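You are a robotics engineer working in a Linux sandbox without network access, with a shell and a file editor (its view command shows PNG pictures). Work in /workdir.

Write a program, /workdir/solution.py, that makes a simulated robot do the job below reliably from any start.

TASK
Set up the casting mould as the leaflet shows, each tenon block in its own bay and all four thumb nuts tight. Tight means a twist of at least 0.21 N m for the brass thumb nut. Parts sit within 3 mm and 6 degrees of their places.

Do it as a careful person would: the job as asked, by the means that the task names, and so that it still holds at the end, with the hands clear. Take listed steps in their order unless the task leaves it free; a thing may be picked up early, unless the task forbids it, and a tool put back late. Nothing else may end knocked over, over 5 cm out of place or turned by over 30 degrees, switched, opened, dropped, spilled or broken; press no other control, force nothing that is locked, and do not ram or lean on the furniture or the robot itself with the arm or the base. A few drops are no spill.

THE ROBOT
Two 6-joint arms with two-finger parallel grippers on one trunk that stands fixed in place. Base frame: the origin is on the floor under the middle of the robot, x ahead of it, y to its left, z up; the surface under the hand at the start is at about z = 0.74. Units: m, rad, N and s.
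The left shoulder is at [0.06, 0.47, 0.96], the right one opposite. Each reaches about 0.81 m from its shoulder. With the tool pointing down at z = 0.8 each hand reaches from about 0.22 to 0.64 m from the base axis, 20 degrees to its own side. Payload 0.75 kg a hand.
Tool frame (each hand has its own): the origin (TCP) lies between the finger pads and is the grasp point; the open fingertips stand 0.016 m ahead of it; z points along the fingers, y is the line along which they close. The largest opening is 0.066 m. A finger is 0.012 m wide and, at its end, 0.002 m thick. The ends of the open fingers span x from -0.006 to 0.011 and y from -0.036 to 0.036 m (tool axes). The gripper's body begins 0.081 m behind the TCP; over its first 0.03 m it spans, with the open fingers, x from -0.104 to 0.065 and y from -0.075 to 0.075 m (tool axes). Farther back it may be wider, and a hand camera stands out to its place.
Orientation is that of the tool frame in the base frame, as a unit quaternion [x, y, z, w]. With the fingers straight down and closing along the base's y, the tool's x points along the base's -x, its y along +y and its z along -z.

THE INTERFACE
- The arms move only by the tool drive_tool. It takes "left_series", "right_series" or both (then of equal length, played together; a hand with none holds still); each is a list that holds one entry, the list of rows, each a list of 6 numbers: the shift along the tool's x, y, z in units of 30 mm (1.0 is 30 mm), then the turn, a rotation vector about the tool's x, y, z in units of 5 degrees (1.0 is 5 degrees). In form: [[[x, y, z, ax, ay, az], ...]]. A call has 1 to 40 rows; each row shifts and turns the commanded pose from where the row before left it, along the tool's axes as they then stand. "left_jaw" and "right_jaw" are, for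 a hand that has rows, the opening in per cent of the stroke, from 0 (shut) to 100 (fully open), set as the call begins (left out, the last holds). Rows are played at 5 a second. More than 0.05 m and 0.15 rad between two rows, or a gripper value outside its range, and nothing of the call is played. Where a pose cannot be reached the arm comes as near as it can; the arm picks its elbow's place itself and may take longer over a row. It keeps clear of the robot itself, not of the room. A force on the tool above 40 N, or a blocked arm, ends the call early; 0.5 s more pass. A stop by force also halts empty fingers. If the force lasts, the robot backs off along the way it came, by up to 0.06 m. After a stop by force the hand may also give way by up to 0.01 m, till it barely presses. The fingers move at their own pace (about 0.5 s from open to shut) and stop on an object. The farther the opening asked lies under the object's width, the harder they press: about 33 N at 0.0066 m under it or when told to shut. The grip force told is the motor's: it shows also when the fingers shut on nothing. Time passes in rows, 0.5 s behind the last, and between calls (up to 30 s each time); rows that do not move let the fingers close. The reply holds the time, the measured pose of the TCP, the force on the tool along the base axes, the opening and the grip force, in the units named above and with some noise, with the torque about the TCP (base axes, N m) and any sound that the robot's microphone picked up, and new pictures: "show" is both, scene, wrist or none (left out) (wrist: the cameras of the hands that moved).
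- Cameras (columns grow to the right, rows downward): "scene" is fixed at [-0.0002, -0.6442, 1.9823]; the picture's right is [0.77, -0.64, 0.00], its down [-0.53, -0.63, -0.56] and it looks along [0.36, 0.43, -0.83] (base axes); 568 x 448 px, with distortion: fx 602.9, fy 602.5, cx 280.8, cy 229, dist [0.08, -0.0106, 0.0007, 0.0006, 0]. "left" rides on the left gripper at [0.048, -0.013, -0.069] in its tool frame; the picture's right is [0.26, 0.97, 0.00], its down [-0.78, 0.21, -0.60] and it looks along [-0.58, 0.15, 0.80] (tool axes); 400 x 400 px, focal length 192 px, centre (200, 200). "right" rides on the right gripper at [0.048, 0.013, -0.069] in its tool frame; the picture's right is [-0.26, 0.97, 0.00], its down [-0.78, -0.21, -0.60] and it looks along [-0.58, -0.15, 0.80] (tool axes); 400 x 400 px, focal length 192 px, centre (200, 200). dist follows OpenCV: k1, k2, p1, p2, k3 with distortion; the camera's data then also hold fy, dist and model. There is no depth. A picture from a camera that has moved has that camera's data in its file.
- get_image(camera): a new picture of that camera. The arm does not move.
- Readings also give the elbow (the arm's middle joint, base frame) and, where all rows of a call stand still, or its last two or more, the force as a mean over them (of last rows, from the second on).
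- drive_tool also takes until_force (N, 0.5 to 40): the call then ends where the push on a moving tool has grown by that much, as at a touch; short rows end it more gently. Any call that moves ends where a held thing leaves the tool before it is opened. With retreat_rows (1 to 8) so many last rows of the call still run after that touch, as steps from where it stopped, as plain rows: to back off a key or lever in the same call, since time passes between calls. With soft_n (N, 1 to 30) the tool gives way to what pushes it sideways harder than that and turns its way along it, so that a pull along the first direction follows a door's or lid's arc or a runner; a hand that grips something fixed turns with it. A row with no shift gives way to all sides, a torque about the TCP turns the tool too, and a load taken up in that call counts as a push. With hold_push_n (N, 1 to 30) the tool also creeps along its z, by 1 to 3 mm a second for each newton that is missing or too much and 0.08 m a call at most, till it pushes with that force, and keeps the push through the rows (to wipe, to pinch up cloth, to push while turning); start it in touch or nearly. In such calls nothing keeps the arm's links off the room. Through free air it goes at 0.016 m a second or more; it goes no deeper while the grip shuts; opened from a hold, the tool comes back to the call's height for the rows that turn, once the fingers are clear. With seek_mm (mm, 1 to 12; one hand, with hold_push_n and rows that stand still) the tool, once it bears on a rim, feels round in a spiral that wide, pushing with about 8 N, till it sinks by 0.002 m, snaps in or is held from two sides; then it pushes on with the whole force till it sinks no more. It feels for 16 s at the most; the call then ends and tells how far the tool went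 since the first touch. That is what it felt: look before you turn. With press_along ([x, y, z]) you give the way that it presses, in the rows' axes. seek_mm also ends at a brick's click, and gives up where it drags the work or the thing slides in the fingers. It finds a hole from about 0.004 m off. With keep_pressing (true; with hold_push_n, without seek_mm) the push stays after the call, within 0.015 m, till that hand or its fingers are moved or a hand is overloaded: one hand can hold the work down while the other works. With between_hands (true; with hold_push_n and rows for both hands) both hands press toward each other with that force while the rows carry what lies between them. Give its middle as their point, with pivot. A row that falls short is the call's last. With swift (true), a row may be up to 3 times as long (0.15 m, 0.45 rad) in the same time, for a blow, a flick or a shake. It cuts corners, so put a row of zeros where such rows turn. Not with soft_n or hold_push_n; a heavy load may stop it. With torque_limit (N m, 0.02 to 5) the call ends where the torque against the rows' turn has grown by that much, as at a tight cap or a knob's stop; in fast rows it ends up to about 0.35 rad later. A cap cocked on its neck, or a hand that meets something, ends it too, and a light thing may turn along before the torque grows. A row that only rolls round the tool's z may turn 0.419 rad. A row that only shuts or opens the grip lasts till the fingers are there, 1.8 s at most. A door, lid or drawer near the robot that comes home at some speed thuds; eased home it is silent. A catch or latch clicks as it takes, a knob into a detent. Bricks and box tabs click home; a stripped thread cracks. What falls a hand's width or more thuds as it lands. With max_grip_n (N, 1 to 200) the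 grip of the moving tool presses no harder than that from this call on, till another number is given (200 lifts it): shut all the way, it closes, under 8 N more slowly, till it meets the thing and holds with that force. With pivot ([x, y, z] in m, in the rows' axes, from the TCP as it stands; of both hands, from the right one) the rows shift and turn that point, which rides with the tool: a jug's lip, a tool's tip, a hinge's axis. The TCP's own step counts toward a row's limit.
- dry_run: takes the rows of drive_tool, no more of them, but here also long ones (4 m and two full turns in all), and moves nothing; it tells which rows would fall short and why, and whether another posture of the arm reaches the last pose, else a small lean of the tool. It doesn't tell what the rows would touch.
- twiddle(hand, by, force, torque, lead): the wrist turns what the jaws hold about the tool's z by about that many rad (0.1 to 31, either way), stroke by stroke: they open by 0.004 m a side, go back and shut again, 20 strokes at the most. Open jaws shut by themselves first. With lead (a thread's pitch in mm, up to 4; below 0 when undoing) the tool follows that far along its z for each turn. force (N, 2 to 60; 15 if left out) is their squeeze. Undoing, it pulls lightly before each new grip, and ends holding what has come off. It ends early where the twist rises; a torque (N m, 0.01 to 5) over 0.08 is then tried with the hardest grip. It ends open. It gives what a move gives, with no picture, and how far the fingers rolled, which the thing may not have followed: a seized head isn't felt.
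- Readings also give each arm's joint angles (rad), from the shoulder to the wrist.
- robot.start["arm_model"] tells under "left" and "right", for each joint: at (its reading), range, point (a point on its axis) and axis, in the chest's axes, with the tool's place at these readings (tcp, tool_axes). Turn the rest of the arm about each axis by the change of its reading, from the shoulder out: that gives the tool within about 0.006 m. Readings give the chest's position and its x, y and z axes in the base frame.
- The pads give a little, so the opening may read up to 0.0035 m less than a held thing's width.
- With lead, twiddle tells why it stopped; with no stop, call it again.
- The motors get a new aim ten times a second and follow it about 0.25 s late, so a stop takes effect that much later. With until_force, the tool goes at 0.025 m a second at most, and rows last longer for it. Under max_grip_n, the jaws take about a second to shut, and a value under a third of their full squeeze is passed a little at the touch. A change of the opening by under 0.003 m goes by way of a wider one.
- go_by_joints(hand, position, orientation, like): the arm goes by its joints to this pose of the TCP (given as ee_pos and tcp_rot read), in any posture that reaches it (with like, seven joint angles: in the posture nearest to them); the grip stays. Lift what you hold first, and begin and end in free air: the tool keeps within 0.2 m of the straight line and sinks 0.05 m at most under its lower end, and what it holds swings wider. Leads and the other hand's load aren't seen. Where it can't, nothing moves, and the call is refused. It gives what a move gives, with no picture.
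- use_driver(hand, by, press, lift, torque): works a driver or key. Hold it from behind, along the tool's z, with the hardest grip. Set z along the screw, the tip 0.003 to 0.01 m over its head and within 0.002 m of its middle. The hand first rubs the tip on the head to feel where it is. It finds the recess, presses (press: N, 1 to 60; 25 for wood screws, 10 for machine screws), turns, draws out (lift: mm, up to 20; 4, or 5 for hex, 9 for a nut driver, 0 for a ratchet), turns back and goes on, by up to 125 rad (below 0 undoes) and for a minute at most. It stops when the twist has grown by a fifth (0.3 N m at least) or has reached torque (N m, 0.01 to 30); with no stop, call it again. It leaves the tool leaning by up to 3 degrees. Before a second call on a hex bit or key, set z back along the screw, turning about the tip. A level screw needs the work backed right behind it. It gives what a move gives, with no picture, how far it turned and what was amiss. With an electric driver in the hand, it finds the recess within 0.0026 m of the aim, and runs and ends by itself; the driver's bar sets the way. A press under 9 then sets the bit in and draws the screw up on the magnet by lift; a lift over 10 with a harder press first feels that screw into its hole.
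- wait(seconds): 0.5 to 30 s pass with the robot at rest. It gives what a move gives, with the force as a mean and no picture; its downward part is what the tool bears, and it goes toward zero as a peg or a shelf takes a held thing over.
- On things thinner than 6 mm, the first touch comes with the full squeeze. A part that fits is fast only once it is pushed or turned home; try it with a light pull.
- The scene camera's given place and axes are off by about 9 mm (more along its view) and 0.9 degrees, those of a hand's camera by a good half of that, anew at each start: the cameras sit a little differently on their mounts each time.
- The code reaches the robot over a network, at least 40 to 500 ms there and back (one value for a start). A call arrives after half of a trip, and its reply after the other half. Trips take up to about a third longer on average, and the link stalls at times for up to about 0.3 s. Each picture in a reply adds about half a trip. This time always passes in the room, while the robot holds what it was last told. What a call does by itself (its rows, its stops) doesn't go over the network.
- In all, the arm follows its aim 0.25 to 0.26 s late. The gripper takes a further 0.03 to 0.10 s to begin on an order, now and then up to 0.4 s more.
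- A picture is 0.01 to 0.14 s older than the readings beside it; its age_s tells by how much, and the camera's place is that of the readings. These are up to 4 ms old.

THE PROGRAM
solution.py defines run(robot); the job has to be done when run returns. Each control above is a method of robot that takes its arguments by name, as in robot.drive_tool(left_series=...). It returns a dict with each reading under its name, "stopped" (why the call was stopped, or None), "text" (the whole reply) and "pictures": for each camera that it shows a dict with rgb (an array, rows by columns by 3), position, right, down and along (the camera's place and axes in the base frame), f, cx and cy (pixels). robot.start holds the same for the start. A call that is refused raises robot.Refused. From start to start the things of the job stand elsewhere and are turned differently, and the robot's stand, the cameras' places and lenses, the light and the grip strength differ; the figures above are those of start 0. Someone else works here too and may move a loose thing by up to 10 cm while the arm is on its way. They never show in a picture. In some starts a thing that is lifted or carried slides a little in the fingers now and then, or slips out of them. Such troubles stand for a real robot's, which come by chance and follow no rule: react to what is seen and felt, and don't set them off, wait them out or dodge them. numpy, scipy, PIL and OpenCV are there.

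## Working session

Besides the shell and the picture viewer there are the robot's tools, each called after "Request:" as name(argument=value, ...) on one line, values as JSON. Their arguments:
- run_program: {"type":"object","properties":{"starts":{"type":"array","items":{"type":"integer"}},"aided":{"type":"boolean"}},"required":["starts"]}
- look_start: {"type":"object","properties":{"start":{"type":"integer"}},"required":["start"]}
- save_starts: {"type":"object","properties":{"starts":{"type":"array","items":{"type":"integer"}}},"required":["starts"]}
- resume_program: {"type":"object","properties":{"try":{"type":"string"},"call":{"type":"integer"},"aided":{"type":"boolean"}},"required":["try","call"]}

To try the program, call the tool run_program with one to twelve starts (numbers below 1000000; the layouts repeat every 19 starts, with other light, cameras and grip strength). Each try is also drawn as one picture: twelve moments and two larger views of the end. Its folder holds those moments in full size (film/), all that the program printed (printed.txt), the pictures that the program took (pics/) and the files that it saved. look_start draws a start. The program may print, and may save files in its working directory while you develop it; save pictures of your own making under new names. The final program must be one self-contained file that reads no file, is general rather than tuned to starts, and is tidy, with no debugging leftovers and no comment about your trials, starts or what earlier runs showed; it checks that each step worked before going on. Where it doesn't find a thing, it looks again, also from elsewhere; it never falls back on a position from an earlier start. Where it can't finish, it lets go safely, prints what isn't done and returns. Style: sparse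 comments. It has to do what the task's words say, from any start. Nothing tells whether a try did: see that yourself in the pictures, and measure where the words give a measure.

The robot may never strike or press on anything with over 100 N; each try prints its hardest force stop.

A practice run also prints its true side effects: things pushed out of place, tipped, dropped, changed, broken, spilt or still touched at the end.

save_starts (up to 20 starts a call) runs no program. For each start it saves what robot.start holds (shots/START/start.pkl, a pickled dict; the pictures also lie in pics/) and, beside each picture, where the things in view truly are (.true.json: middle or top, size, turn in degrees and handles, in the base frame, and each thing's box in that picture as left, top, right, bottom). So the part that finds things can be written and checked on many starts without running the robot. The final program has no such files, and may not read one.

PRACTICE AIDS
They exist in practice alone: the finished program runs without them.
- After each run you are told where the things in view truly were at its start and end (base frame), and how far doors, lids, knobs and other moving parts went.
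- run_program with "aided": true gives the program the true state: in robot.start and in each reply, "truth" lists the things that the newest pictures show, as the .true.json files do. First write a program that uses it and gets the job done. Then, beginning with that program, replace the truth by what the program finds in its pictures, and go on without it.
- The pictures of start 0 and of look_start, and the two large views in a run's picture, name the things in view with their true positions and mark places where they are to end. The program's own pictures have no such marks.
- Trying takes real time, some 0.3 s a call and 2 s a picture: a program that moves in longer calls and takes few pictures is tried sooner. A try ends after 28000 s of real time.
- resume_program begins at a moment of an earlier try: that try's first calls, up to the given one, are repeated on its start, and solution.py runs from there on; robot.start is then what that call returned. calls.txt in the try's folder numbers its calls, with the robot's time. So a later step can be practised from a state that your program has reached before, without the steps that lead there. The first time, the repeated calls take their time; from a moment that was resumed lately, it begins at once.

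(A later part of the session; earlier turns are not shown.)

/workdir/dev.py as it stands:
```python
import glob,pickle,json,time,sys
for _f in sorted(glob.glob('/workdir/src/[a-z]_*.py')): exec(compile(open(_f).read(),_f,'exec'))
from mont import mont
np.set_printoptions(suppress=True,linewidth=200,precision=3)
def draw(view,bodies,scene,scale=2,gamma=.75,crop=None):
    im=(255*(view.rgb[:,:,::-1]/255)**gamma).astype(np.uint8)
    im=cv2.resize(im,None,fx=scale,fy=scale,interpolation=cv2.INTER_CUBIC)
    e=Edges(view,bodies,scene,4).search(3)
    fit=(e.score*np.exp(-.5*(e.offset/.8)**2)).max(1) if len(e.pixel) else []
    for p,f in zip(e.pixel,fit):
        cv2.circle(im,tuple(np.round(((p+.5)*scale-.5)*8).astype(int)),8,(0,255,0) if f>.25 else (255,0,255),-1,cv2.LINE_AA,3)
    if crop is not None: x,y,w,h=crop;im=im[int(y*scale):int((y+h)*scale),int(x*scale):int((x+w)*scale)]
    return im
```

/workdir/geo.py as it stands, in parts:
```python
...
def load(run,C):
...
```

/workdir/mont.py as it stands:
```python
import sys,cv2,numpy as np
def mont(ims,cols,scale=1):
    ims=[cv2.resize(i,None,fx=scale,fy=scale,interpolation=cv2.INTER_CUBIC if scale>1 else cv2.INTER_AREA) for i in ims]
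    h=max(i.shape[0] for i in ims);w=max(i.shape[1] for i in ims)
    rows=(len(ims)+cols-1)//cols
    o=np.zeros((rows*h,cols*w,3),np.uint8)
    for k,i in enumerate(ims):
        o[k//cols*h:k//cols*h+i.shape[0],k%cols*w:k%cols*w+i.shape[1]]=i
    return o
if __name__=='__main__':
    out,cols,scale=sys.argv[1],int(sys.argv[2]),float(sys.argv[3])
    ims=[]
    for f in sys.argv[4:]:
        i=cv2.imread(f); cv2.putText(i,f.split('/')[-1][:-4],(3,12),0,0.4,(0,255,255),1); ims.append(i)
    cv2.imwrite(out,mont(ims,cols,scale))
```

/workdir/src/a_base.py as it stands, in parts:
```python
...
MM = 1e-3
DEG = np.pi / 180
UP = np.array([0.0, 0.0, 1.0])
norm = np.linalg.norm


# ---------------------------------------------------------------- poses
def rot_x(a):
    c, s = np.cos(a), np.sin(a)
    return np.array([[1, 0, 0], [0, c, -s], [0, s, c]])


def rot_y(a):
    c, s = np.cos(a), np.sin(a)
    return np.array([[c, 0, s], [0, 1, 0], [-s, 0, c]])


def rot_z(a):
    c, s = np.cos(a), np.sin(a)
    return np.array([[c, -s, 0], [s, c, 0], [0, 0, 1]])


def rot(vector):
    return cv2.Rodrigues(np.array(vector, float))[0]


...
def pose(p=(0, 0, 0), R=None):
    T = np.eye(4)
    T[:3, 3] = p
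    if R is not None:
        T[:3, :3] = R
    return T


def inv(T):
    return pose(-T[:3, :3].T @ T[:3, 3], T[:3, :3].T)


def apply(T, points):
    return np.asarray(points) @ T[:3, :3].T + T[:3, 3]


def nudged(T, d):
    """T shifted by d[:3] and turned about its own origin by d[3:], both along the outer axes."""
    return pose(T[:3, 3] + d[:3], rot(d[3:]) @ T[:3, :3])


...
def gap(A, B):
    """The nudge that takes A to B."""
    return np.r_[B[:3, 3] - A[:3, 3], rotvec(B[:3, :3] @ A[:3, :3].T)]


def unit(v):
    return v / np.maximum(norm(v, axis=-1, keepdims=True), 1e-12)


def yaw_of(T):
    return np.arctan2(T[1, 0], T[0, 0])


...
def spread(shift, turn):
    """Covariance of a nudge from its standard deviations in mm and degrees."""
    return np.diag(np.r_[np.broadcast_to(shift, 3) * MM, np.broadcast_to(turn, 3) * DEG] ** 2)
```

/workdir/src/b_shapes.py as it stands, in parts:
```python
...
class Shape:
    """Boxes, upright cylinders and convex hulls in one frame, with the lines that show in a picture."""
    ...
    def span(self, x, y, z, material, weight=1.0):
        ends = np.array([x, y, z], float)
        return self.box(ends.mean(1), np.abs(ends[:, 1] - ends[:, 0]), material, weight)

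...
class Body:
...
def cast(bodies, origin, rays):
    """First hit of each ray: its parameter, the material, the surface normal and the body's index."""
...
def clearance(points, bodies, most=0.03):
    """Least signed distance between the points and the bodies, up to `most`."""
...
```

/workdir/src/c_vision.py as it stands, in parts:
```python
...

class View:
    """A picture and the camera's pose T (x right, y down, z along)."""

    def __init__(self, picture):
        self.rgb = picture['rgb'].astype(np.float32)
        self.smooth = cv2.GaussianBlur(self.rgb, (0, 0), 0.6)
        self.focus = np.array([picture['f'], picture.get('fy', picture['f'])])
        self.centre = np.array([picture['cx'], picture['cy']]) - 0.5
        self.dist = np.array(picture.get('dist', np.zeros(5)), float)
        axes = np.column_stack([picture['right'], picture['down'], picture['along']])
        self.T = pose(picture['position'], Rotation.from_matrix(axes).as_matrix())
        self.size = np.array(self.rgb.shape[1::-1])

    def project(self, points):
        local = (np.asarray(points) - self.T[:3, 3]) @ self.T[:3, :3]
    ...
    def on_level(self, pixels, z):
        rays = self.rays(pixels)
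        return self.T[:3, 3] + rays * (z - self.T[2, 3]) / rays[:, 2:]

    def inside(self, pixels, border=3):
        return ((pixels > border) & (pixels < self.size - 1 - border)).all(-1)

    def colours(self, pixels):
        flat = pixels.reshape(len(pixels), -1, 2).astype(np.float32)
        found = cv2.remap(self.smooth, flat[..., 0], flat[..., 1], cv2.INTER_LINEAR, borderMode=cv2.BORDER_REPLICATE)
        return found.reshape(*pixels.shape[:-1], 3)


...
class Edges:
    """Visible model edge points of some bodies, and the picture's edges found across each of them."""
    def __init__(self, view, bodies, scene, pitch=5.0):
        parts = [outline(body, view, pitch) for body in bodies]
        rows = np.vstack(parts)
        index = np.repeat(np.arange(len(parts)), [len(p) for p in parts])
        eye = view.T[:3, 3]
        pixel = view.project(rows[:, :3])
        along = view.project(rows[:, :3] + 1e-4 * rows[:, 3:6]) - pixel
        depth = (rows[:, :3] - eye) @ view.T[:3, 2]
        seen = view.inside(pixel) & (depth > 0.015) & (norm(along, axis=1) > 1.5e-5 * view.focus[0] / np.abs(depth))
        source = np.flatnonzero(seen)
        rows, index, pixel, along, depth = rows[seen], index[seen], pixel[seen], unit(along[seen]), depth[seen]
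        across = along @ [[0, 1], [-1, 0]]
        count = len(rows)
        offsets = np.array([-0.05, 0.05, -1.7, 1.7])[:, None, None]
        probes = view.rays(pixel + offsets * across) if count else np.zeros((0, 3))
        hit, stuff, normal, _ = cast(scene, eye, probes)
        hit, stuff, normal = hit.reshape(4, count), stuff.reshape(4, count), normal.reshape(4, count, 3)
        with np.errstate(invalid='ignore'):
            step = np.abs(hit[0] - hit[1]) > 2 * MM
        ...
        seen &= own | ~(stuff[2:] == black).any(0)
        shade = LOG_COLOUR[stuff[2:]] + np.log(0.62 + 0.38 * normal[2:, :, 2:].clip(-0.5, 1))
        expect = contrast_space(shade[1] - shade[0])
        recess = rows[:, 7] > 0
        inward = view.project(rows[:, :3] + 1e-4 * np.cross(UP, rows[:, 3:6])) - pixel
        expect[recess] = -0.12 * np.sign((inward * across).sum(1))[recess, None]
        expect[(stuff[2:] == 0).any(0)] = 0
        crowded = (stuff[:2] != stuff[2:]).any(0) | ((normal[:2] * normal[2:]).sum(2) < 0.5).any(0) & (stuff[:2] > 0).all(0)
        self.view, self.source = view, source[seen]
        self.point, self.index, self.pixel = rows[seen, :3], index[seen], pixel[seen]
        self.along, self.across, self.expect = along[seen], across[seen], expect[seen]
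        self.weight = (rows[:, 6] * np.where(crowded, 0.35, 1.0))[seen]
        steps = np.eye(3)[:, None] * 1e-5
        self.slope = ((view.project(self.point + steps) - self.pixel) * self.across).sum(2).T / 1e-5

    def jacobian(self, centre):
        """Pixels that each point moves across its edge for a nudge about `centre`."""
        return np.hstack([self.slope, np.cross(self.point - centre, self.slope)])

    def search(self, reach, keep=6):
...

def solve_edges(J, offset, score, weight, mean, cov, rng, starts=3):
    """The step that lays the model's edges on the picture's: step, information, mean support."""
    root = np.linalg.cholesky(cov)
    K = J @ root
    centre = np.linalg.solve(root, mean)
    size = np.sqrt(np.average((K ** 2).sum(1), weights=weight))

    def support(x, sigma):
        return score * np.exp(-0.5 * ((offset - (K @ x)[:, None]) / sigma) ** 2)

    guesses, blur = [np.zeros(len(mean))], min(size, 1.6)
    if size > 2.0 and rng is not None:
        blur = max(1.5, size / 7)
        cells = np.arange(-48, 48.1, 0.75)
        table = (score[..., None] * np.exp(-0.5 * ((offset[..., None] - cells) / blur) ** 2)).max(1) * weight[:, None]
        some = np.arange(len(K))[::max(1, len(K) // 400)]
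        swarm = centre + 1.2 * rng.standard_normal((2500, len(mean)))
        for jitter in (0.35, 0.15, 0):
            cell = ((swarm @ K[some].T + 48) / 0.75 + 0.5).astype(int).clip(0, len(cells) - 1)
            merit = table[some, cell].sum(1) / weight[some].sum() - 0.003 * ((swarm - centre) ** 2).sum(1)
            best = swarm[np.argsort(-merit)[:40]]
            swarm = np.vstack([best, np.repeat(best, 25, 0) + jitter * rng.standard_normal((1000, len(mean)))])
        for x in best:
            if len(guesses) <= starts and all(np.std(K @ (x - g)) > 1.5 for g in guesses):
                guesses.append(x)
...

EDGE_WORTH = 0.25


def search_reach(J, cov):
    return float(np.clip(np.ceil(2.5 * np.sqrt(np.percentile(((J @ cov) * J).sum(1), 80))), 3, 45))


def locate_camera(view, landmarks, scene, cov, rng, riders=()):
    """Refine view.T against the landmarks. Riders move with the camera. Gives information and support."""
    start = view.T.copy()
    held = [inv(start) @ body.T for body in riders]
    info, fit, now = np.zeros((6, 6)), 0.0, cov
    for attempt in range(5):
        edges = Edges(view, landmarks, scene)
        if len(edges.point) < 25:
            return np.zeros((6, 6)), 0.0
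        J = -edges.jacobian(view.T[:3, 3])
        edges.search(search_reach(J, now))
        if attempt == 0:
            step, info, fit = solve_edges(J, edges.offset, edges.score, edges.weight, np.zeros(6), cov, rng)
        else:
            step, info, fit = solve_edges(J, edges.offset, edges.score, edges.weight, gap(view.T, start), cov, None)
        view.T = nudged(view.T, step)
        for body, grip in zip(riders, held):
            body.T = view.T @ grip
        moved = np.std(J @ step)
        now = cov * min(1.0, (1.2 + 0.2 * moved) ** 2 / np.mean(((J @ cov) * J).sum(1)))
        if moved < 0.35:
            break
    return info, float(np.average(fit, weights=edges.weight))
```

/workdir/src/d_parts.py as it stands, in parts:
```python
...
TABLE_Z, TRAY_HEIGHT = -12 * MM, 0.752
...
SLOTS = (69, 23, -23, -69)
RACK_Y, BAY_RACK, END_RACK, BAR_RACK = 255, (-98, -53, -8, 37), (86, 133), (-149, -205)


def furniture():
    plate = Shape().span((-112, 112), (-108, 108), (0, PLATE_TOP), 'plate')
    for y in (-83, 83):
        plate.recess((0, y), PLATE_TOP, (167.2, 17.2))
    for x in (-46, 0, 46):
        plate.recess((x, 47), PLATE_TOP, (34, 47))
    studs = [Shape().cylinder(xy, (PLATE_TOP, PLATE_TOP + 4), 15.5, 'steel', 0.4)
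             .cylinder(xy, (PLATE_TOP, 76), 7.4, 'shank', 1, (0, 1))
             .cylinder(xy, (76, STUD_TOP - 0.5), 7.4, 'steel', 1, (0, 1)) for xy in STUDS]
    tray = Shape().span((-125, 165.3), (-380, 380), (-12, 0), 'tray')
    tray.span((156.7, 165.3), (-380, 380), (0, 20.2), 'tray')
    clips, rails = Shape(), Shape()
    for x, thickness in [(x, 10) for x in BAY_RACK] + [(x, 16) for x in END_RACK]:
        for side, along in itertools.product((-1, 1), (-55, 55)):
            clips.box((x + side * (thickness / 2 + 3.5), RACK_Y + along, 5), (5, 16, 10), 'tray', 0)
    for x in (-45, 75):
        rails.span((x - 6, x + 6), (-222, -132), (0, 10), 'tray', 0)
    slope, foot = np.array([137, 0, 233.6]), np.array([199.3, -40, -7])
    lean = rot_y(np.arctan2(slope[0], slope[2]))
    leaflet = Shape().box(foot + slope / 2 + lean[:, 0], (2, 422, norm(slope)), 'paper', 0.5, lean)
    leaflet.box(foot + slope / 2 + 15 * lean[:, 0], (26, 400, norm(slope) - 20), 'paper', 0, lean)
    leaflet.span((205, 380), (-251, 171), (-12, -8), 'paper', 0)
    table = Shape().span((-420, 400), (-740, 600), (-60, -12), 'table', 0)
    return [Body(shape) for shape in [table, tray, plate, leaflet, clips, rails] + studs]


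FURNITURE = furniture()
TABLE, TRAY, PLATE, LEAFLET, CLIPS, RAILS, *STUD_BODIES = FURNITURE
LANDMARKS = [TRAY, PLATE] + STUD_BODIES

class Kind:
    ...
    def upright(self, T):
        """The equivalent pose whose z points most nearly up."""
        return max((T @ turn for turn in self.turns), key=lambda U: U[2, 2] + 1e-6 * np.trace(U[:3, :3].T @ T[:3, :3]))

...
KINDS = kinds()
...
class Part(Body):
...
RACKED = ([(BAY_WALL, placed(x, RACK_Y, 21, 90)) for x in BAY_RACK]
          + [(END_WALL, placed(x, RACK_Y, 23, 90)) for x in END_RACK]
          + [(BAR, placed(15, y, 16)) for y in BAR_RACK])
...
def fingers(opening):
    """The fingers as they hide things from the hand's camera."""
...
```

View /workdir/tmp/a.png

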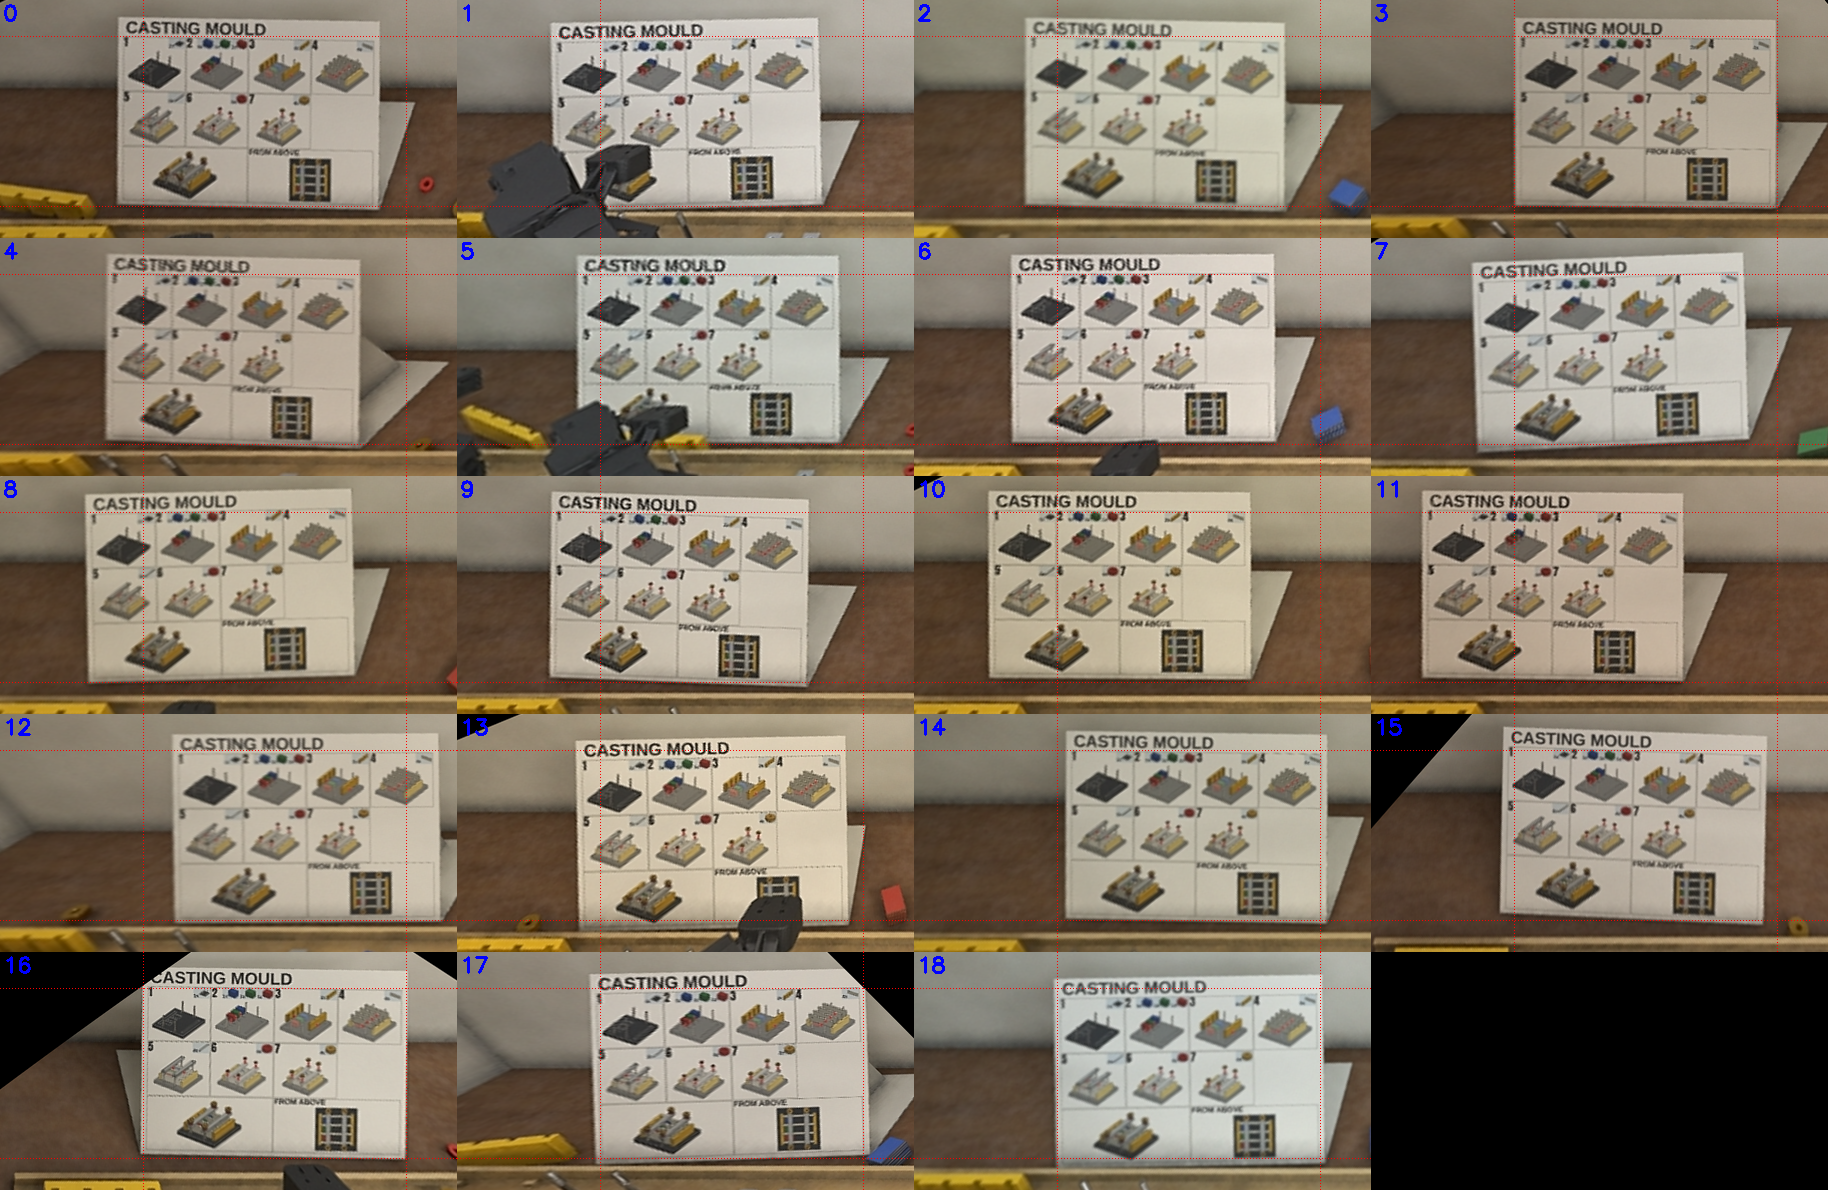

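```bash
cd /workdir && export OPENBLAS_NUM_THREADS=1 && python3 - <<'E'
s=open('src/d_parts.py').read()
a=s.index("    slope, foot = ");b=s.index("    table = Shape()")
s=s[:a]+'''    leaflet = Shape().box(LEAFLET_LEAN @ [1, 0, 149], (2, 421, 298), 'paper', 1, LEAFLET_LEAN)
    leaflet.box(LEAFLET_LEAN @ [22, 0, 160], (40, 410, 240), 'paper', 0, LEAFLET_LEAN)
    leaflet.span((5, 190), (-210, 210), (-5, -1), 'paper', 0)
'''+s[b:]
s=s.replace("(86, 133), (-149, -205)\n","(86, 133), (-149, -205)\nLEAFLET_LEAN = rot_y(30 * DEG)\n")
s=s.replace("LANDMARKS = [TRAY","LEAFLET.T = pose((0.2, 0, -7 * MM))\nLANDMARKS = [TRAY")
open('src/d_parts.py','w').write(s)
s=open('src/c_vision.py').read()
s=s.replace('''        source = np.flatnonzero(seen)
''','').replace("self.view, self.source = view, source[seen]","self.view = view")
s=s.replace('''        self.size = np.array(self.rgb.shape[1::-1])
''','''        self.size = np.array(self.rgb.shape[1::-1])
        self.hand, self.hues = [], {}
''')
s=s.replace("def locate_camera(view, landmarks, scene, cov, rng, riders=()):\n    \"\"\"Refine view.T against the landmarks. Riders move with the camera. Gives information and support.\"\"\"",
"def locate_camera(view, landmarks, scene, cov):\n    \"\"\"Refine view.T against the landmarks. Gives the information and the support that the picture lends.\"\"\"")
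s=s.replace("for body in riders]","for body in view.hand]").replace("zip(riders, held)","zip(view.hand, held)").replace("edges = Edges(view, landmarks, scene)\n","edges = Edges(view, landmarks, scene + view.hand)\n")
s=s.replace("np.zeros(6), cov, rng)","np.zeros(6), cov, True)").replace("gap(view.T, start), cov, None)","gap(view.T, start), cov, False)")
s=s.replace("mean, cov, rng, starts=3):","mean, cov, widely, starts=3):").replace("and rng is not None:","and widely:").replace("rng.standard","RANDOM.standard")
s=s.replace("\n\nEDGE_WORTH = 0.25\n","").replace("class View:","EDGE_WORTH = 0.25\n\n\nclass View:")
s=s.rstrip('\n')+'''


def locate_body(body, views, scene, cov):
    """Refine body.T against its edges in the views. Gives its covariance and the support."""
    start, now = body.T.copy(), cov
    for attempt in range(5):
        found = [Edges(view, [body], scene + view.hand, 3.0) for view in views]
        J = np.vstack([edges.jacobian(body.T[:3, 3]) for edges in found])
        if len(J) < 8:
            body.T = start
            return cov, 0.0
        reach = min(search_reach(J, now), 24)
        found = [edges.search(reach) for edges in found]
        offset, score, weight = (np.concatenate([getattr(edges, name) for edges in found])
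                                 for name in ('offset', 'score', 'weight'))
        step, info, fit = solve_edges(J, offset, score, weight, gap(body.T, start), cov, attempt == 0)
        body.T = nudged(body.T, step)
        moved = np.std(J @ step)
        now = cov * min(1.0, (1.2 + 0.2 * moved) ** 2 / np.mean(((J @ cov) * J).sum(1)))
        if moved < 0.3:
            break
    return np.linalg.inv(np.linalg.inv(cov) + info), float(np.average(fit, weights=weight))


'''
open('src/c_vision.py','w').write(s)
s=open('src/a_base.py').read()
s=s.replace("norm = np.linalg.norm\n","norm = np.linalg.norm\nRANDOM = np.random.default_rng(0)\n")
open('src/a_base.py','w').write(s)
E
cat > src/e_world.py <<'E'
# ---------------------------------------------------------------- finding things

class Sight(View):
    """A view that also knows how strongly each pixel speaks for or against each hue."""

    def sort_colours(self, scene):
        grid = np.mgrid[4:self.size[0]:8, 4:self.size[1]:8].reshape(2, -1).T
        _, stuff, normal, _ = cast(scene + self.hand, self.T[:3, 3], self.rays(grid))
        log = np.log(self.smooth + 12)
        cast_of = log[grid[:, 1], grid[:, 0]] - LOG_COLOUR[stuff]
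        wood = np.isin(stuff, [MATERIAL['table'], MATERIAL['tray']]) & (normal[:, 2] > 0.9)
        wood &= np.ptp(cast_of, axis=1) < 0.3
        log -= np.median(cast_of[wood], 0) if wood.sum() > 20 else 0
        u, v, light = log[..., 0] - log[..., 1], log[..., 2] - log[..., 1], log.max(2) - np.log(112)
        scores = {'red': (u - 0.50) / 0.12, 'green': np.minimum(-u - 0.14, -v - 0.02) / 0.08,
                  'blue': (v - 0.26) / 0.1, 'gold': (-v - 0.62) / 0.12,
                  'pale': np.minimum.reduce([(0.15 - np.abs(u)) / 0.05, (0.21 - np.abs(v)) / 0.06, (light - 0.05) / 0.1])}
        weight = ((light + 0.9) / 0.3).clip(0, 1)
        dark_grey = (np.hypot(u, v) < 0.17) & (light < -0.35)
        self.hues = {hue: (score.clip(-1, 1) * weight * np.where(dark_grey, 0.3, 1)).astype(np.float32)
                     for hue, score in scores.items()}

    def render(self, scene):
        """Depth and owner of every pixel, at half resolution."""
        shape = (self.size[1] // 2, self.size[0] // 2)
        grid = np.indices(shape)[::-1].reshape(2, -1).T * 2 + 0.5
        depth, _, _, owner = cast(scene + self.hand, self.T[:3, 3], self.rays(grid))
        return depth.reshape(shape), owner.reshape(shape)

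    def overlap(self, kind, poses, evidence, depth):
        """For each pose of a part: the evidence summed over its outline, and its visible area in pixels."""
        R, p = poses[:, :3, :3].transpose(0, 2, 1), poses[:, None, :3, 3] - self.T[:3, 3]
        points = kind.skin @ R + p
        facing = -np.einsum('nki,nki->nk', kind.normals @ R, points)
        z = np.maximum(points @ self.T[:3, 2], 1e-3)
        pixel = np.rint(self.project(points + self.T[:3, 3])).astype(int)
        x, y = pixel[..., 0].clip(0, self.size[0] - 1), pixel[..., 1].clip(0, self.size[1] - 1)
        seen = (x == pixel[..., 0]) & (y == pixel[..., 1]) & (depth[y // 2, x // 2] > z - 5 * MM)
        area = kind.areas * facing.clip(0) * self.focus[0] ** 2 / z ** 3 * seen
        return (area * evidence[y, x]).sum(1), area.sum(1)


def climb(merit, mean, sigma, count=250, rounds=6):
    """Maximise by sampling ever more closely about the best samples. Gives the best one and its merit."""
    best = np.array([mean], float)
    for k in range(rounds):
        parents = best[RANDOM.integers(len(best), size=count)]
        swarm = np.vstack([best, parents + RANDOM.standard_normal(parents.shape) * sigma * 0.55 ** k])
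        merits = merit(swarm)
        best = swarm[np.argsort(-merits)[:12]]
    return best[0], merits.max()


def poses_of(positions, R):
    T = np.tile(np.eye(4), (len(positions), 1, 1))
    T[:, :3, 3], T[:, :3, :3] = positions, R
    return T


def turns_by(vectors):
    return Rotation.from_rotvec(vectors).as_matrix()


class Ground:
    """Heights of whatever a thing could rest on, round a point."""

    def __init__(self, scene, centre):
        self.corner = centre[:2] - 0.15
        xy = self.corner + np.indices((101, 101)).reshape(2, -1).T * 3 * MM
        eye = np.array([*centre[:2], 20.0])
        rays = np.column_stack([xy, np.zeros(len(xy))]) - eye
        depth = cast([body for body in scene if body not in STUD_BODIES], eye, rays)[0]
        self.heights = np.where(np.isfinite(depth), eye[2] * (1 - depth), TABLE_Z).reshape(101, 101)

    def __call__(self, points):
        cell = np.rint((points[..., :2] - self.corner) / (3 * MM)).astype(int).clip(0, 100)
        return self.heights[cell[..., 0], cell[..., 1]]


def find_tray(picture):
    """The working frame in the base frame, from a picture that shows the tray and the plate."""
    view, cell = Sight(picture), 6 * MM
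    x, y = np.meshgrid(np.arange(0.0, 1.1, cell), np.arange(-0.8, 0.8, cell), indexing='ij')
    pixels = view.project(np.dstack([x, y, np.full_like(x, TRAY_HEIGHT + 8 * MM)]))
    log = np.log(view.colours(pixels) + 12)
    yellowish = (log[..., 1] - log[..., 2]).clip(-0.1, 0.5)
    light = log[..., 1] - np.median(log[..., 1])
    wood = (yellowish * (light + 0.3).clip(0, 0.8) * view.inside(pixels)).astype(np.float32)
    gx, gy = np.meshgrid(np.arange(-40, 41) * cell, np.arange(-80, 81) * cell, indexing='ij')
    best = (-1, None)
    for yaw in np.arange(-24, 25, 3) * DEG:
        local = np.dstack([gx, gy, 0 * gx]) @ rot_z(yaw)
        on_tray, on_plate = (((local > body.shape.low) & (local < body.shape.high))[..., :2].all(2) for body in (TRAY, PLATE))
        match = cv2.matchTemplate(wood, (on_tray & ~on_plate).astype(np.float32), cv2.TM_CCOEFF_NORMED)
        i, j = np.unravel_index(match.argmax(), match.shape)
        if match[i, j] > best[0]:
            best = (match[i, j], pose((x[i + 40, j + 80], y[i + 40, j + 80], TRAY_HEIGHT), rot_z(yaw)))
    told, view.T = view.T, inv(best[1]) @ view.T
    _, fit = locate_camera(view, LANDMARKS, FURNITURE, spread(10, 0.9))
    ahead = view.project([[0, 0, 0], [0, 0.1, 0], [0, -0.1, 0]])
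    view.T = told
    middle, left, right = view.on_level(ahead, TRAY_HEIGHT)
    return pose(middle, rot_z(np.arctan2(right[0] - left[0], left[1] - right[1]))), fit


class World:
    """What is known of the things on the table."""

    def __init__(self):
        self.parts = []

    def scene(self, *without):
        return [body for body in FURNITURE + self.parts if body not in without]

    def loose(self, kind):
        return [part for part in self.parts if part.kind is kind and part.seat is None]

    def find_leaflet(self, views):
        strip = np.array([(0, y, h) for y in range(-205, 206, 10) for h in (-12, 8, 20, 40)]) * MM @ LEAFLET_LEAN.T
        sign = np.tile([-1, 1, 1, 1], len(strip) // 4)
        seen = [(view, view.render(self.scene(LEAFLET, TABLE))[0]) for view in views]

        def merit(x):
            points = strip @ turns_by(x[:, 2:] * UP).transpose(0, 2, 1) + (x * [1, 1, 0] - 7 * MM * UP)[:, None]
            total = 0
            for view, depth in seen:
                pixel = view.project(points)
                u, v = np.rint(pixel).astype(int).clip(0, view.size - 1).transpose(2, 0, 1)
                total += (view.hues['pale'][v, u] * sign * view.inside(pixel) * np.isinf(depth[v // 2, u // 2])).sum(1)
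            return total

        x, _ = climb(merit, (0.2, 0.0, 0.0), np.array([0.015, 0.1, 3 * DEG]), 600, 7)
        LEAFLET.T = pose((*x[:2], -7 * MM), rot_z(x[2]))
        locate_body(LEAFLET, views, self.scene(), spread((5, 8, 1), (0.1, 0.5, 1.2)))

    def coverage(self, part, view):
        """The share of a part's visible outline that has its hue, and that outline's area."""
        hue = view.hues[part.kind.hue]
        points = apply(part.T, part.kind.skin)
        facing = ((part.kind.normals @ part.T[:3, :3].T) * (view.T[:3, 3] - points)).sum(1)
        z = (points - view.T[:3, 3]) @ view.T[:3, 2]
        pixel = view.project(points)
        seen = (facing > 0) & view.inside(pixel, 1) & (z > 0.02)
        if seen.any():
            seen[seen] = cast(self.scene(part) + view.hand, view.T[:3, 3], points[seen] - view.T[:3, 3])[0] > 0.99
        if not seen.any():
            return 0.0, 0.0
        area = (part.kind.areas * facing * view.focus[0] ** 2 / z ** 3)[seen]
        x, y = np.rint(pixel[seen]).astype(int).T
        return np.average(hue[y, x] > 0, weights=area), area.sum()

    def check_racks(self, views):
        for kind, T in RACKED:
            self.parts.append(Part(kind, T.copy()))
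        for part in self.parts[::-1]:
            _, fit = locate_body(part, views, self.scene(), spread((1, 2, 0.2), (0.3, 0.3, 0.7)))
            share, area = np.array([self.coverage(part, view) for view in views]).T
            if fit < 0.22 or share @ area < 0.4 * area.sum():
                self.parts.remove(part)

    def absorb(self, view):
        """Forget the parts that a view shows to be gone, and add those that it shows anew."""
        for part in [part for part in self.parts if part.seat is None]:
            share, area = self.coverage(part, view)
            distance = norm(part.T[:3, 3] - view.T[:3, 3])
            whole = 4 * np.sort(part.kind.half)[:2].prod() * (view.focus[0] / distance) ** 2
            if area > max(0.7 * whole, 60) and distance < 0.45:
                nearest = min((norm(part.T[:3, 3] - old.T[:3, 3]) / old.focus[0] for old in part.views), default=0)
                if share < 0.2:
                    self.parts.remove(part)
                elif distance / view.focus[0] < 0.8 * nearest or len(part.views) == 1:
                    self.refit(part, view)
        self.discover(view)

    def discover(self, view):
        scene = self.scene()
        depth, owner = view.render(scene)
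        hit = view.T[:3, 3] + view.rays(np.indices(depth.shape)[::-1].reshape(2, -1).T * 2 + 0.5) * depth.reshape(-1, 1).clip(0, 9)
        near = ((hit > [-0.3, -0.66, -0.02]) & (hit < [0.36, 0.5, 0.2])).all(1).reshape(depth.shape)
        barred = ~near | (owner >= len(scene)) | (owner == scene.index(LEAFLET))
        for hue in ('blue', 'green', 'red', 'gold', 'pale'):
            alike = [k for k, body in enumerate(scene) if body in self.parts and body.kind.hue == hue
                     or hue == 'pale' and body in STUD_BODIES]
            known = cv2.dilate((barred | np.isin(owner, alike)).astype(np.uint8), np.ones((3, 3))).repeat(2, 0).repeat(2, 1) > 0
            evidence = np.where(known, view.hues[hue].clip(max=0), view.hues[hue])
            count, labels, stats, centres = cv2.connectedComponentsWithStats(
                cv2.morphologyEx((evidence > 0.1).astype(np.uint8), cv2.MORPH_OPEN, np.ones((2, 2))))
            for k in sorted(range(1, count), key=lambda k: -stats[k, 4])[:10]:
                blob = np.argwhere((labels == k) & (evidence > 0))[:, ::-1]
                for _ in range(3):
                    part = self.explain(view, hue, blob, evidence, depth) if len(blob) > 14 else None
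                    if part is None:
                        break
                    hull = cv2.convexHull(np.rint(view.project(apply(part.T, part.kind.rim))).clip(-9999, 9999).astype(np.int32))
                    taken = cv2.dilate(cv2.fillConvexPoly(np.zeros(evidence.shape, np.uint8), hull, 1), np.ones((5, 5))) > 0
                    evidence[taken] = evidence[taken].clip(max=0)
                    blob = blob[evidence[blob[:, 1], blob[:, 0]] > 0]

    def explain(self, view, hue, blob, evidence, depth):
        """Add the resting part that best covers a blob of unexplained pixels, if any does."""
        middle = blob[norm(blob - blob.mean(0), axis=1).argmin()]
        ray, distance = view.rays(middle)[0], depth[middle[1] // 2, middle[0] // 2]
        foot = view.T[:3, 3] + ray * distance
        size = len(blob) * (distance / view.focus[0]) ** 2
        kinds = [kind for kind in KINDS if kind.hue == hue and size > 0.8 * np.sort(kind.half)[1:].prod()]
        if not kinds:
            return None
        ground, smooth, found = Ground(self.scene(), foot), cv2.GaussianBlur(evidence, (0, 0), 0.8), []
        for kind in kinds:
            lying = [rot_x(np.pi / 2)] * (kind not in BLOCKS) + [rot_x(-np.pi / 2)] * (kind is END_WALL)
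            for R in [np.eye(3)] + (lying or [rot_y(np.pi / 2)]):
                height = kind.depth(R)

                def poses(x):
                    return poses_of(np.column_stack([x[:, :2], ground(x) + height]), turns_by(x[:, 2:] * UP) @ R)

                start = (foot + ray * height / ray[2])[:2]
                sigma = np.array([*[0.004 + 0.2 * kind.half.max()] * 2, 1.2])
                x, score = climb(lambda x: view.overlap(kind, poses(x), smooth, depth)[0], (*start, 0), sigma,
                                 *((60, 4) if kind.is_round else (200, 6)))
                T = poses(x[None])
                area = view.overlap(kind, T, smooth, depth)[1][0]
                if score > max(0.3 * area, 10) and area > 1.2 * np.sort(kind.half)[1:].prod() * (view.focus[0] / distance) ** 2:
                    found.append((score * (1 if R[2, 2] > 0.5 else 0.85), kind, T[0]))
        if not found:
            return None
        _, kind, T = max(found, key=lambda entry: entry[0])
        part = Part(kind, T)
        if clearance(apply(T, kind.skin * 0.6), self.parts) < 0:
            return None
        self.parts.append(part)
        if self.refit(part, view) < 0.15:
            self.parts.remove(part)
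            return None
        return part

    def refit(self, part, view):
        """Sharpen a loose part's pose with one more view. Gives the support that its edges find."""
        kind, scene = part.kind, self.scene()
        part.views = sorted(part.views, key=lambda old: norm(old.T[:3, 3] - part.T[:3, 3]) / old.focus[0])[:2] + [view]
        ground, start = Ground(self.scene(part), part.T[:3, 3]), part.T
        slant = np.clip(0.2 / kind.half.max(), 2, 15)
        results = []

        def attempt(T, cov, bonus):
            part.T = T
            _, fit = locate_body(part, part.views, scene, cov)
            results.append((fit + bonus, part.T))
            return fit

        flat = self.lying_flat(kind, start, ground)
        level = np.ptp(ground(apply(flat, kind.rim * 1.05))) < 2 * MM
        if attempt(flat, spread((3, 3, 0.3), (0.2, 0.2, slant)), 0.04 * level) < 0.4 or not level:
            attempt(start, spread(2.5, slant * 0.4), 0)
            seen = [(old, cv2.GaussianBlur(old.hues[kind.hue], (0, 0), 0.8), old.render(self.scene(part, TABLE))[0])
                    for old in part.views[-2:]]

            def poses(x):
                return poses_of(start[:3, 3] + x[:, :3], turns_by(x[:, 3:]) @ start[:3, :3])

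            def merit(x):
                T = poses(x)
                rim = kind.rim @ T[:, :3, :3].transpose(0, 2, 1) + T[:, None, :3, 3]
                afloat = np.abs((rim[..., 2] - ground(rim)).min(1))
                scores = sum(np.array(old.overlap(kind, T, evidence, depth)) for old, evidence, depth in seen)
                return scores[0] / (scores[1].mean() + 1) - 0.015 * (afloat / MM - 1.5).clip(0)

            for _ in range(2):
                x, _ = climb(merit, np.zeros(6), np.r_[[3 * MM] * 3, [1.5 * slant * DEG] * 3], 200, 6)
                attempt(poses(x[None])[0], spread(1.5, slant * 0.4), 0)
        fit, T = max(results, key=lambda result: result[0])
        part.T = kind.upright(T)
        return fit

    @staticmethod
    def lying_flat(kind, T, ground):
        axis = T[:3, np.abs(T[2, :3]).argmax()]
        if kind.is_round and abs(T[2, 2]) < 0.5:
            axis = UP - T[2, 2] * T[:3, 2]
        axis = unit(axis * np.sign(axis[2]))
        R = rot(unit(np.cross(axis, UP)) * np.arccos(min(axis[2], 1))) @ T[:3, :3]
        level = np.percentile(ground(apply(pose(T[:3, 3], R), kind.rim * 0.9)), 95)
        return pose((*T[:2, 3], level + kind.depth(R)), R)


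E
cat > tmp/c1.py <<'E'
import sys;sys.path.insert(0,'/workdir')
from dev import *
CC={k:(.495,.022) for k in(0,1,3,8,16)};CC.update({k:(.495,.122) for k in(2,5,15)});CC.update({k:(.545,.022) for k in(4,7,9,11,14,17,18)});CC.update({k:(.495,.072) for k in(6,10,12,13)})
NAME={'red tenon block':BLOCKS[0],'green tenon block':BLOCKS[1],'blue tenon block':BLOCKS[2],'yellow end wall':END_WALL,'white bay wall':BAY_WALL,'aluminium clamp bar':BAR,'thick red washer':WASHER,'brass thumb nut':NUT}
def truth(k):
    out=[]
    for t in json.load(open(f'shots/{k}/pics/000_scene.true.json'))['things']:
        kind=NAME[t['name']];p=Part(kind,pose(np.array(t['centre'])-[*CC[k],.752],rot_z((t['yaw']+(90 if kind is BAR else 180 if kind is END_WALL else 0))*DEG)));p.tilt=t['tilt'];out.append(p)
    return out
def startviews(ks=range(19)):
    V=[]
    for k,n,T,H,fit in pickle.load(open('tmp/startviews.pkl','rb')):
        if k not in ks: continue
        v=Sight(pickle.load(open(f'shots/{k}/start.pkl','rb'))['pictures'][n]);v.T=T;v.hand=[Body(fingers(66),h) for h in H];v.k=k;v.n=n;v.fit=fit;v.sort_colours(FURNITURE);V.append(v)
    return V
def huepic(v):
    im=np.full(v.rgb.shape,70,np.uint8)
    for h,c in dict(red=(0,0,255),green=(0,255,0),blue=(255,80,0),gold=(0,200,255),pale=(255,255,255)).items():
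        a=v.hues[h].clip(0)[...,None];im=np.where(a>0,(.4+.6*a)*np.array(c),im).astype(np.uint8)
    return np.hstack([v.rgb[:400,-400:,::-1].astype(np.uint8),im[:400,-400:]])
E
cat > tmp/c2.py <<'E'
import sys;sys.path.insert(0,'/workdir/tmp')
from c1 import *
for k in range(19):
    t=time.time();T,fit=find_tray(pickle.load(open(f'shots/{k}/start.pkl','rb'))['pictures']['scene']);print(k,((T[:2,3]-CC[k])*1e3).round(),'%.1f %.2f'%(yaw_of(T)/DEG,fit),end=' | ')
print(time.time()-t)
V=startviews((0,2,6,8,11,18));cv2.imwrite('tmp/a.png',mont([huepic(v) for v in V],3,.8))
E
python3 tmp/c2.py
```

```text
0 [-7. -3.] -0.1 0.34 | 1 [0. 4.] -0.7 0.34 | 2 [-12. -12.] 1.2 0.40 | 3 [ 5. -4.] 0.3 0.48 | 4 [-16. -33.] 0.6 0.49 | 5 [-23.  13.] 0.1 0.34 | 6 [6. 4.] 0.2 0.34 | 7 [-21.  25.] 0.2 0.48 | 8 [  4. -31.] -0.8 0.35 | 9 [15. 12.] -0.2 0.39 | 10 [ 12. -10.] 1.0 0.38 | 11 [-11. -12.] 0.9 0.44 | 12 [13. -1.] 0.7 0.48 | 13 [ 3. 12.] 0.6 0.39 | 14 [-21. -31.] 0.5 0.36 | 15 [-5.  8.] 0.6 0.43 | 16 [18. 10.] 0.9 0.38 | 17 [ 6. -8.] -0.1 0.49 | 18 [-17. -12.] 0.3 0.37 | 0.10352921485900879
```

View /workdir/tmp/a.png

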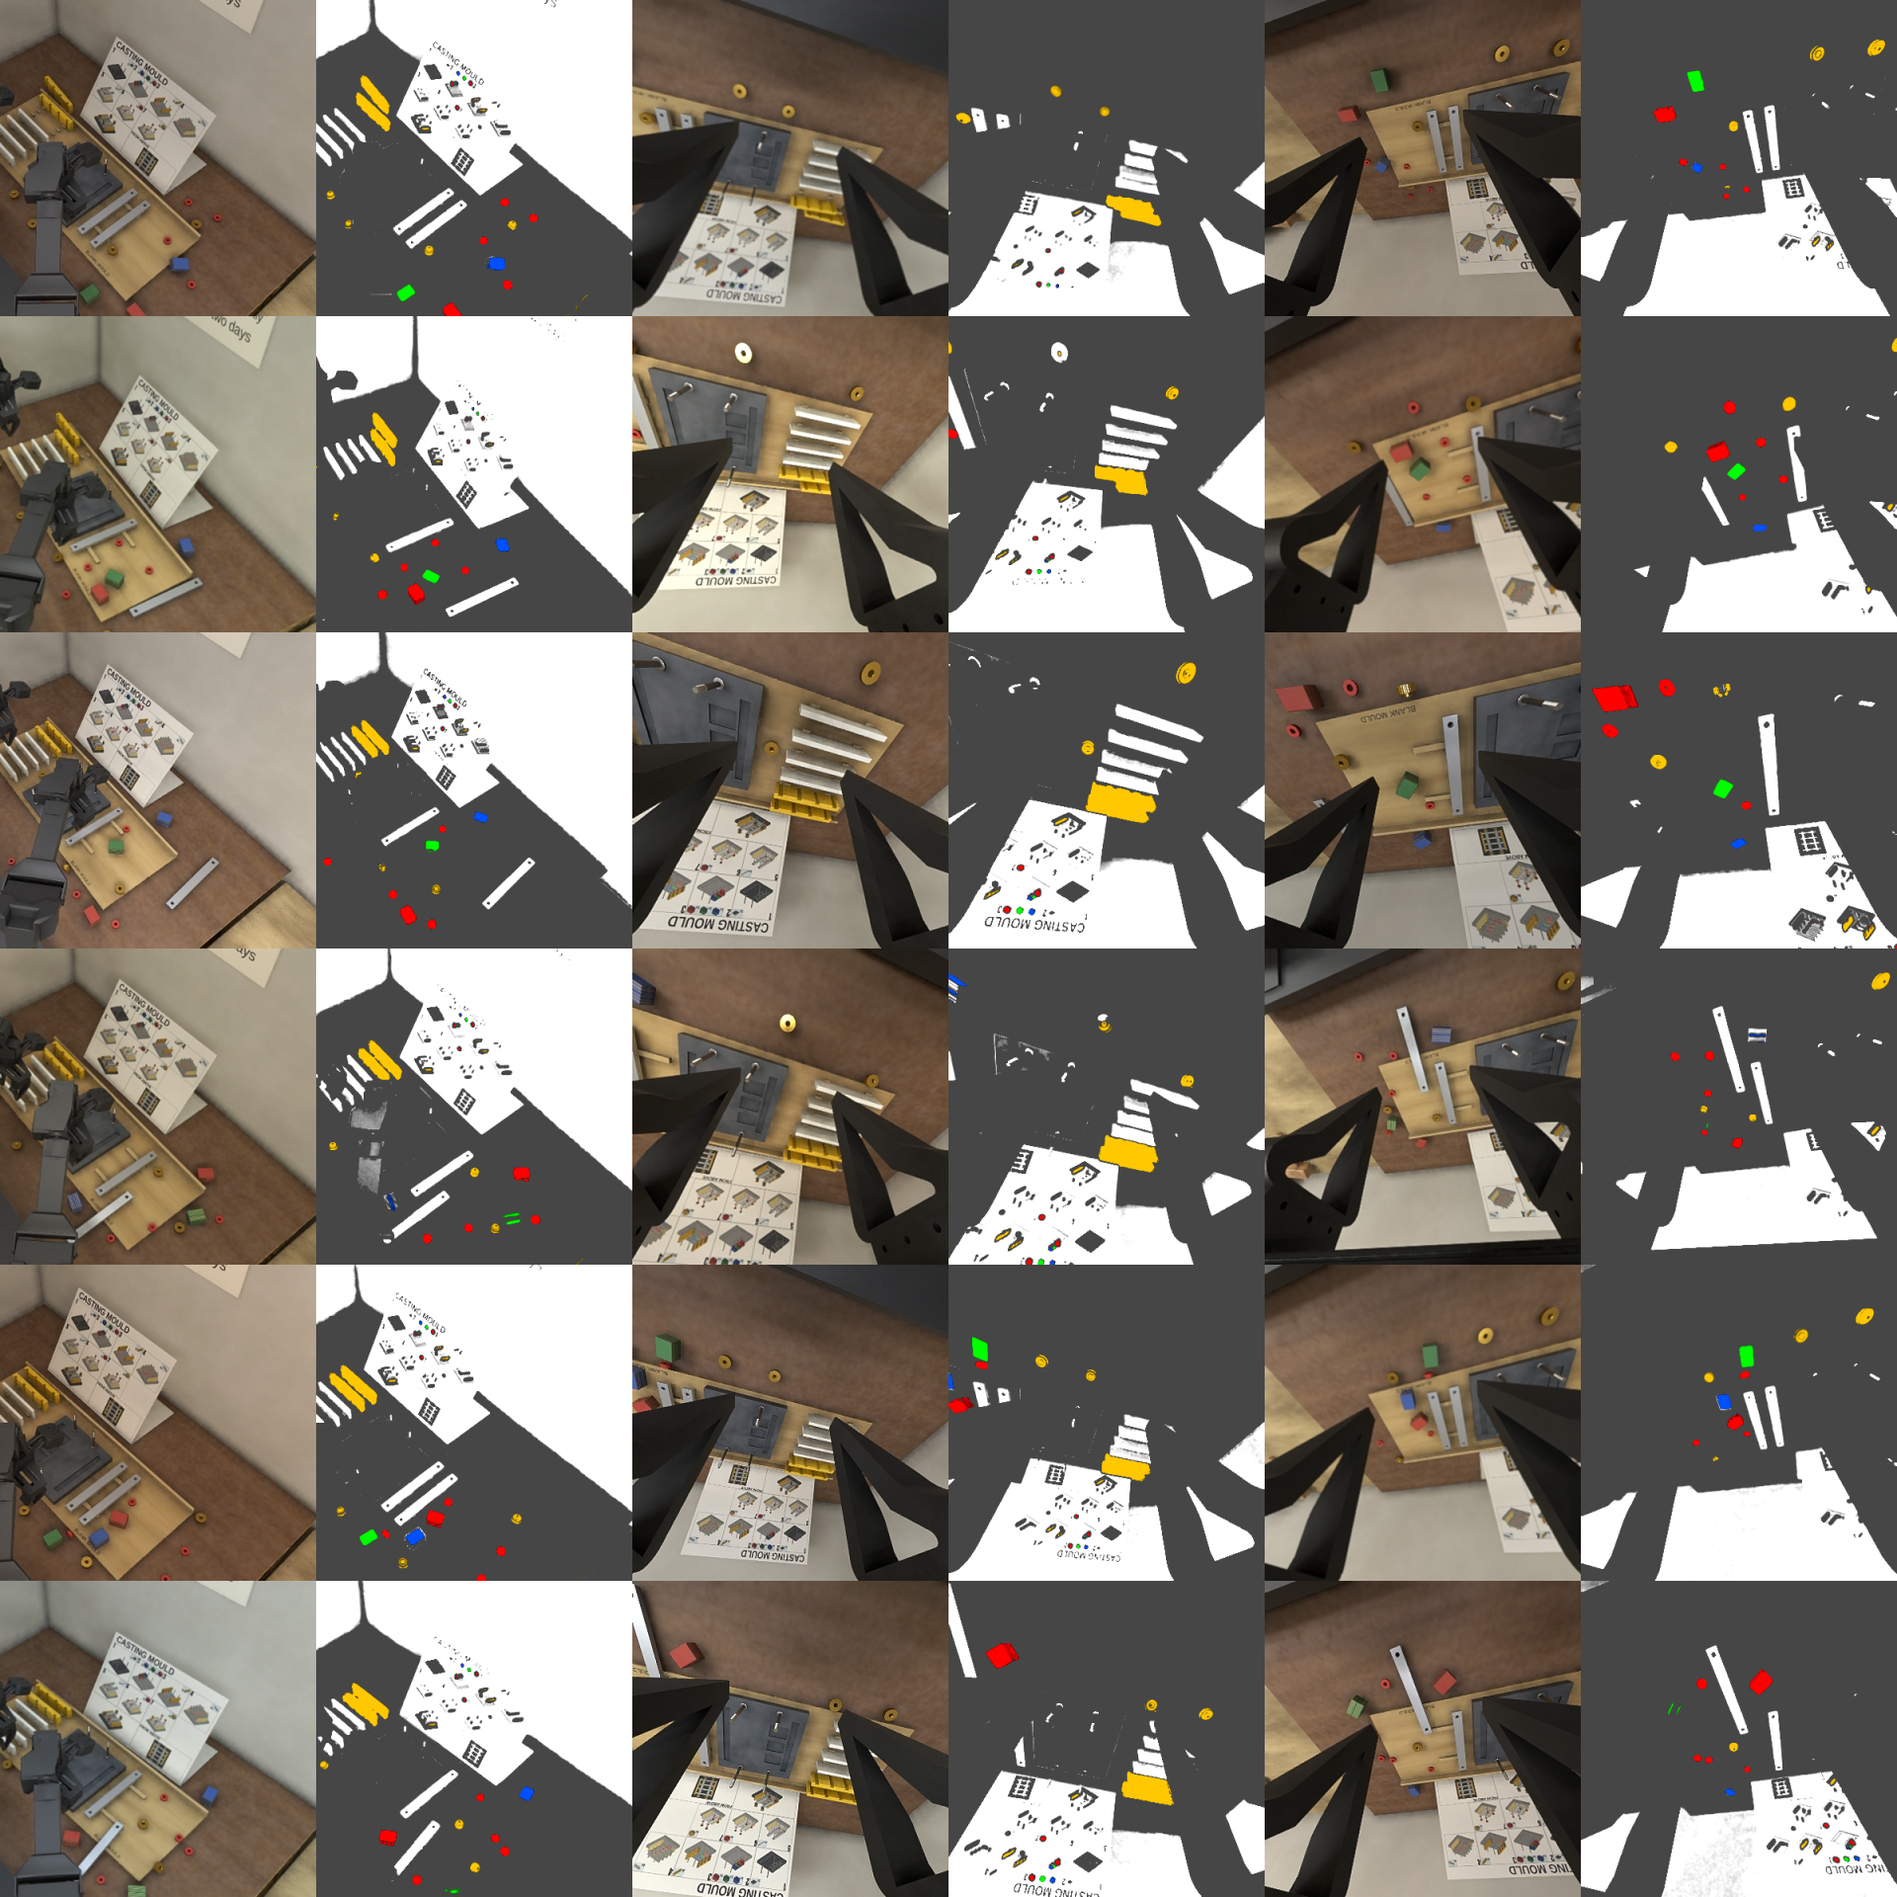

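```bash
cd /workdir && export OPENBLAS_NUM_THREADS=1 && cat > tmp/c3.py <<'E'
import sys;sys.path.insert(0,'/workdir/tmp')
from c1 import *
C=[]
for v in startviews():
    if v.n=='scene':continue
    for p in truth(v.k):
        if p.kind in BLOCKS:
            px=v.project(p.T[:3,3]);d=norm(p.T[:3,3]-v.T[:3,3])
            if v.inside(px,22) and cast(v.hand,v.T[:3,3],(p.T[:3,3]-v.T[:3,3])[None])[0][0]>1:
                r=int(192*.045/((p.T[:3,3]-v.T[:3,3])@v.T[:3,2]));im=cv2.getRectSubPix(v.rgb,(2*r,2*r),tuple(px));im=cv2.resize((im[:,:,::-1]*1.3).clip(0,255).astype(np.uint8),(220,220),interpolation=cv2.INTER_CUBIC)
                cv2.putText(im,'%d t%d'%(v.k,p.tilt),(2,14),0,.5,(255,255,255));C.append((-r-100*(p.tilt>80),im))
C.sort(key=lambda c:c[0]);cv2.imwrite('tmp/a.png',mont([c[1] for c in C[:18]],6))
E
python3 tmp/c3.py
```

```text
(no output)
```

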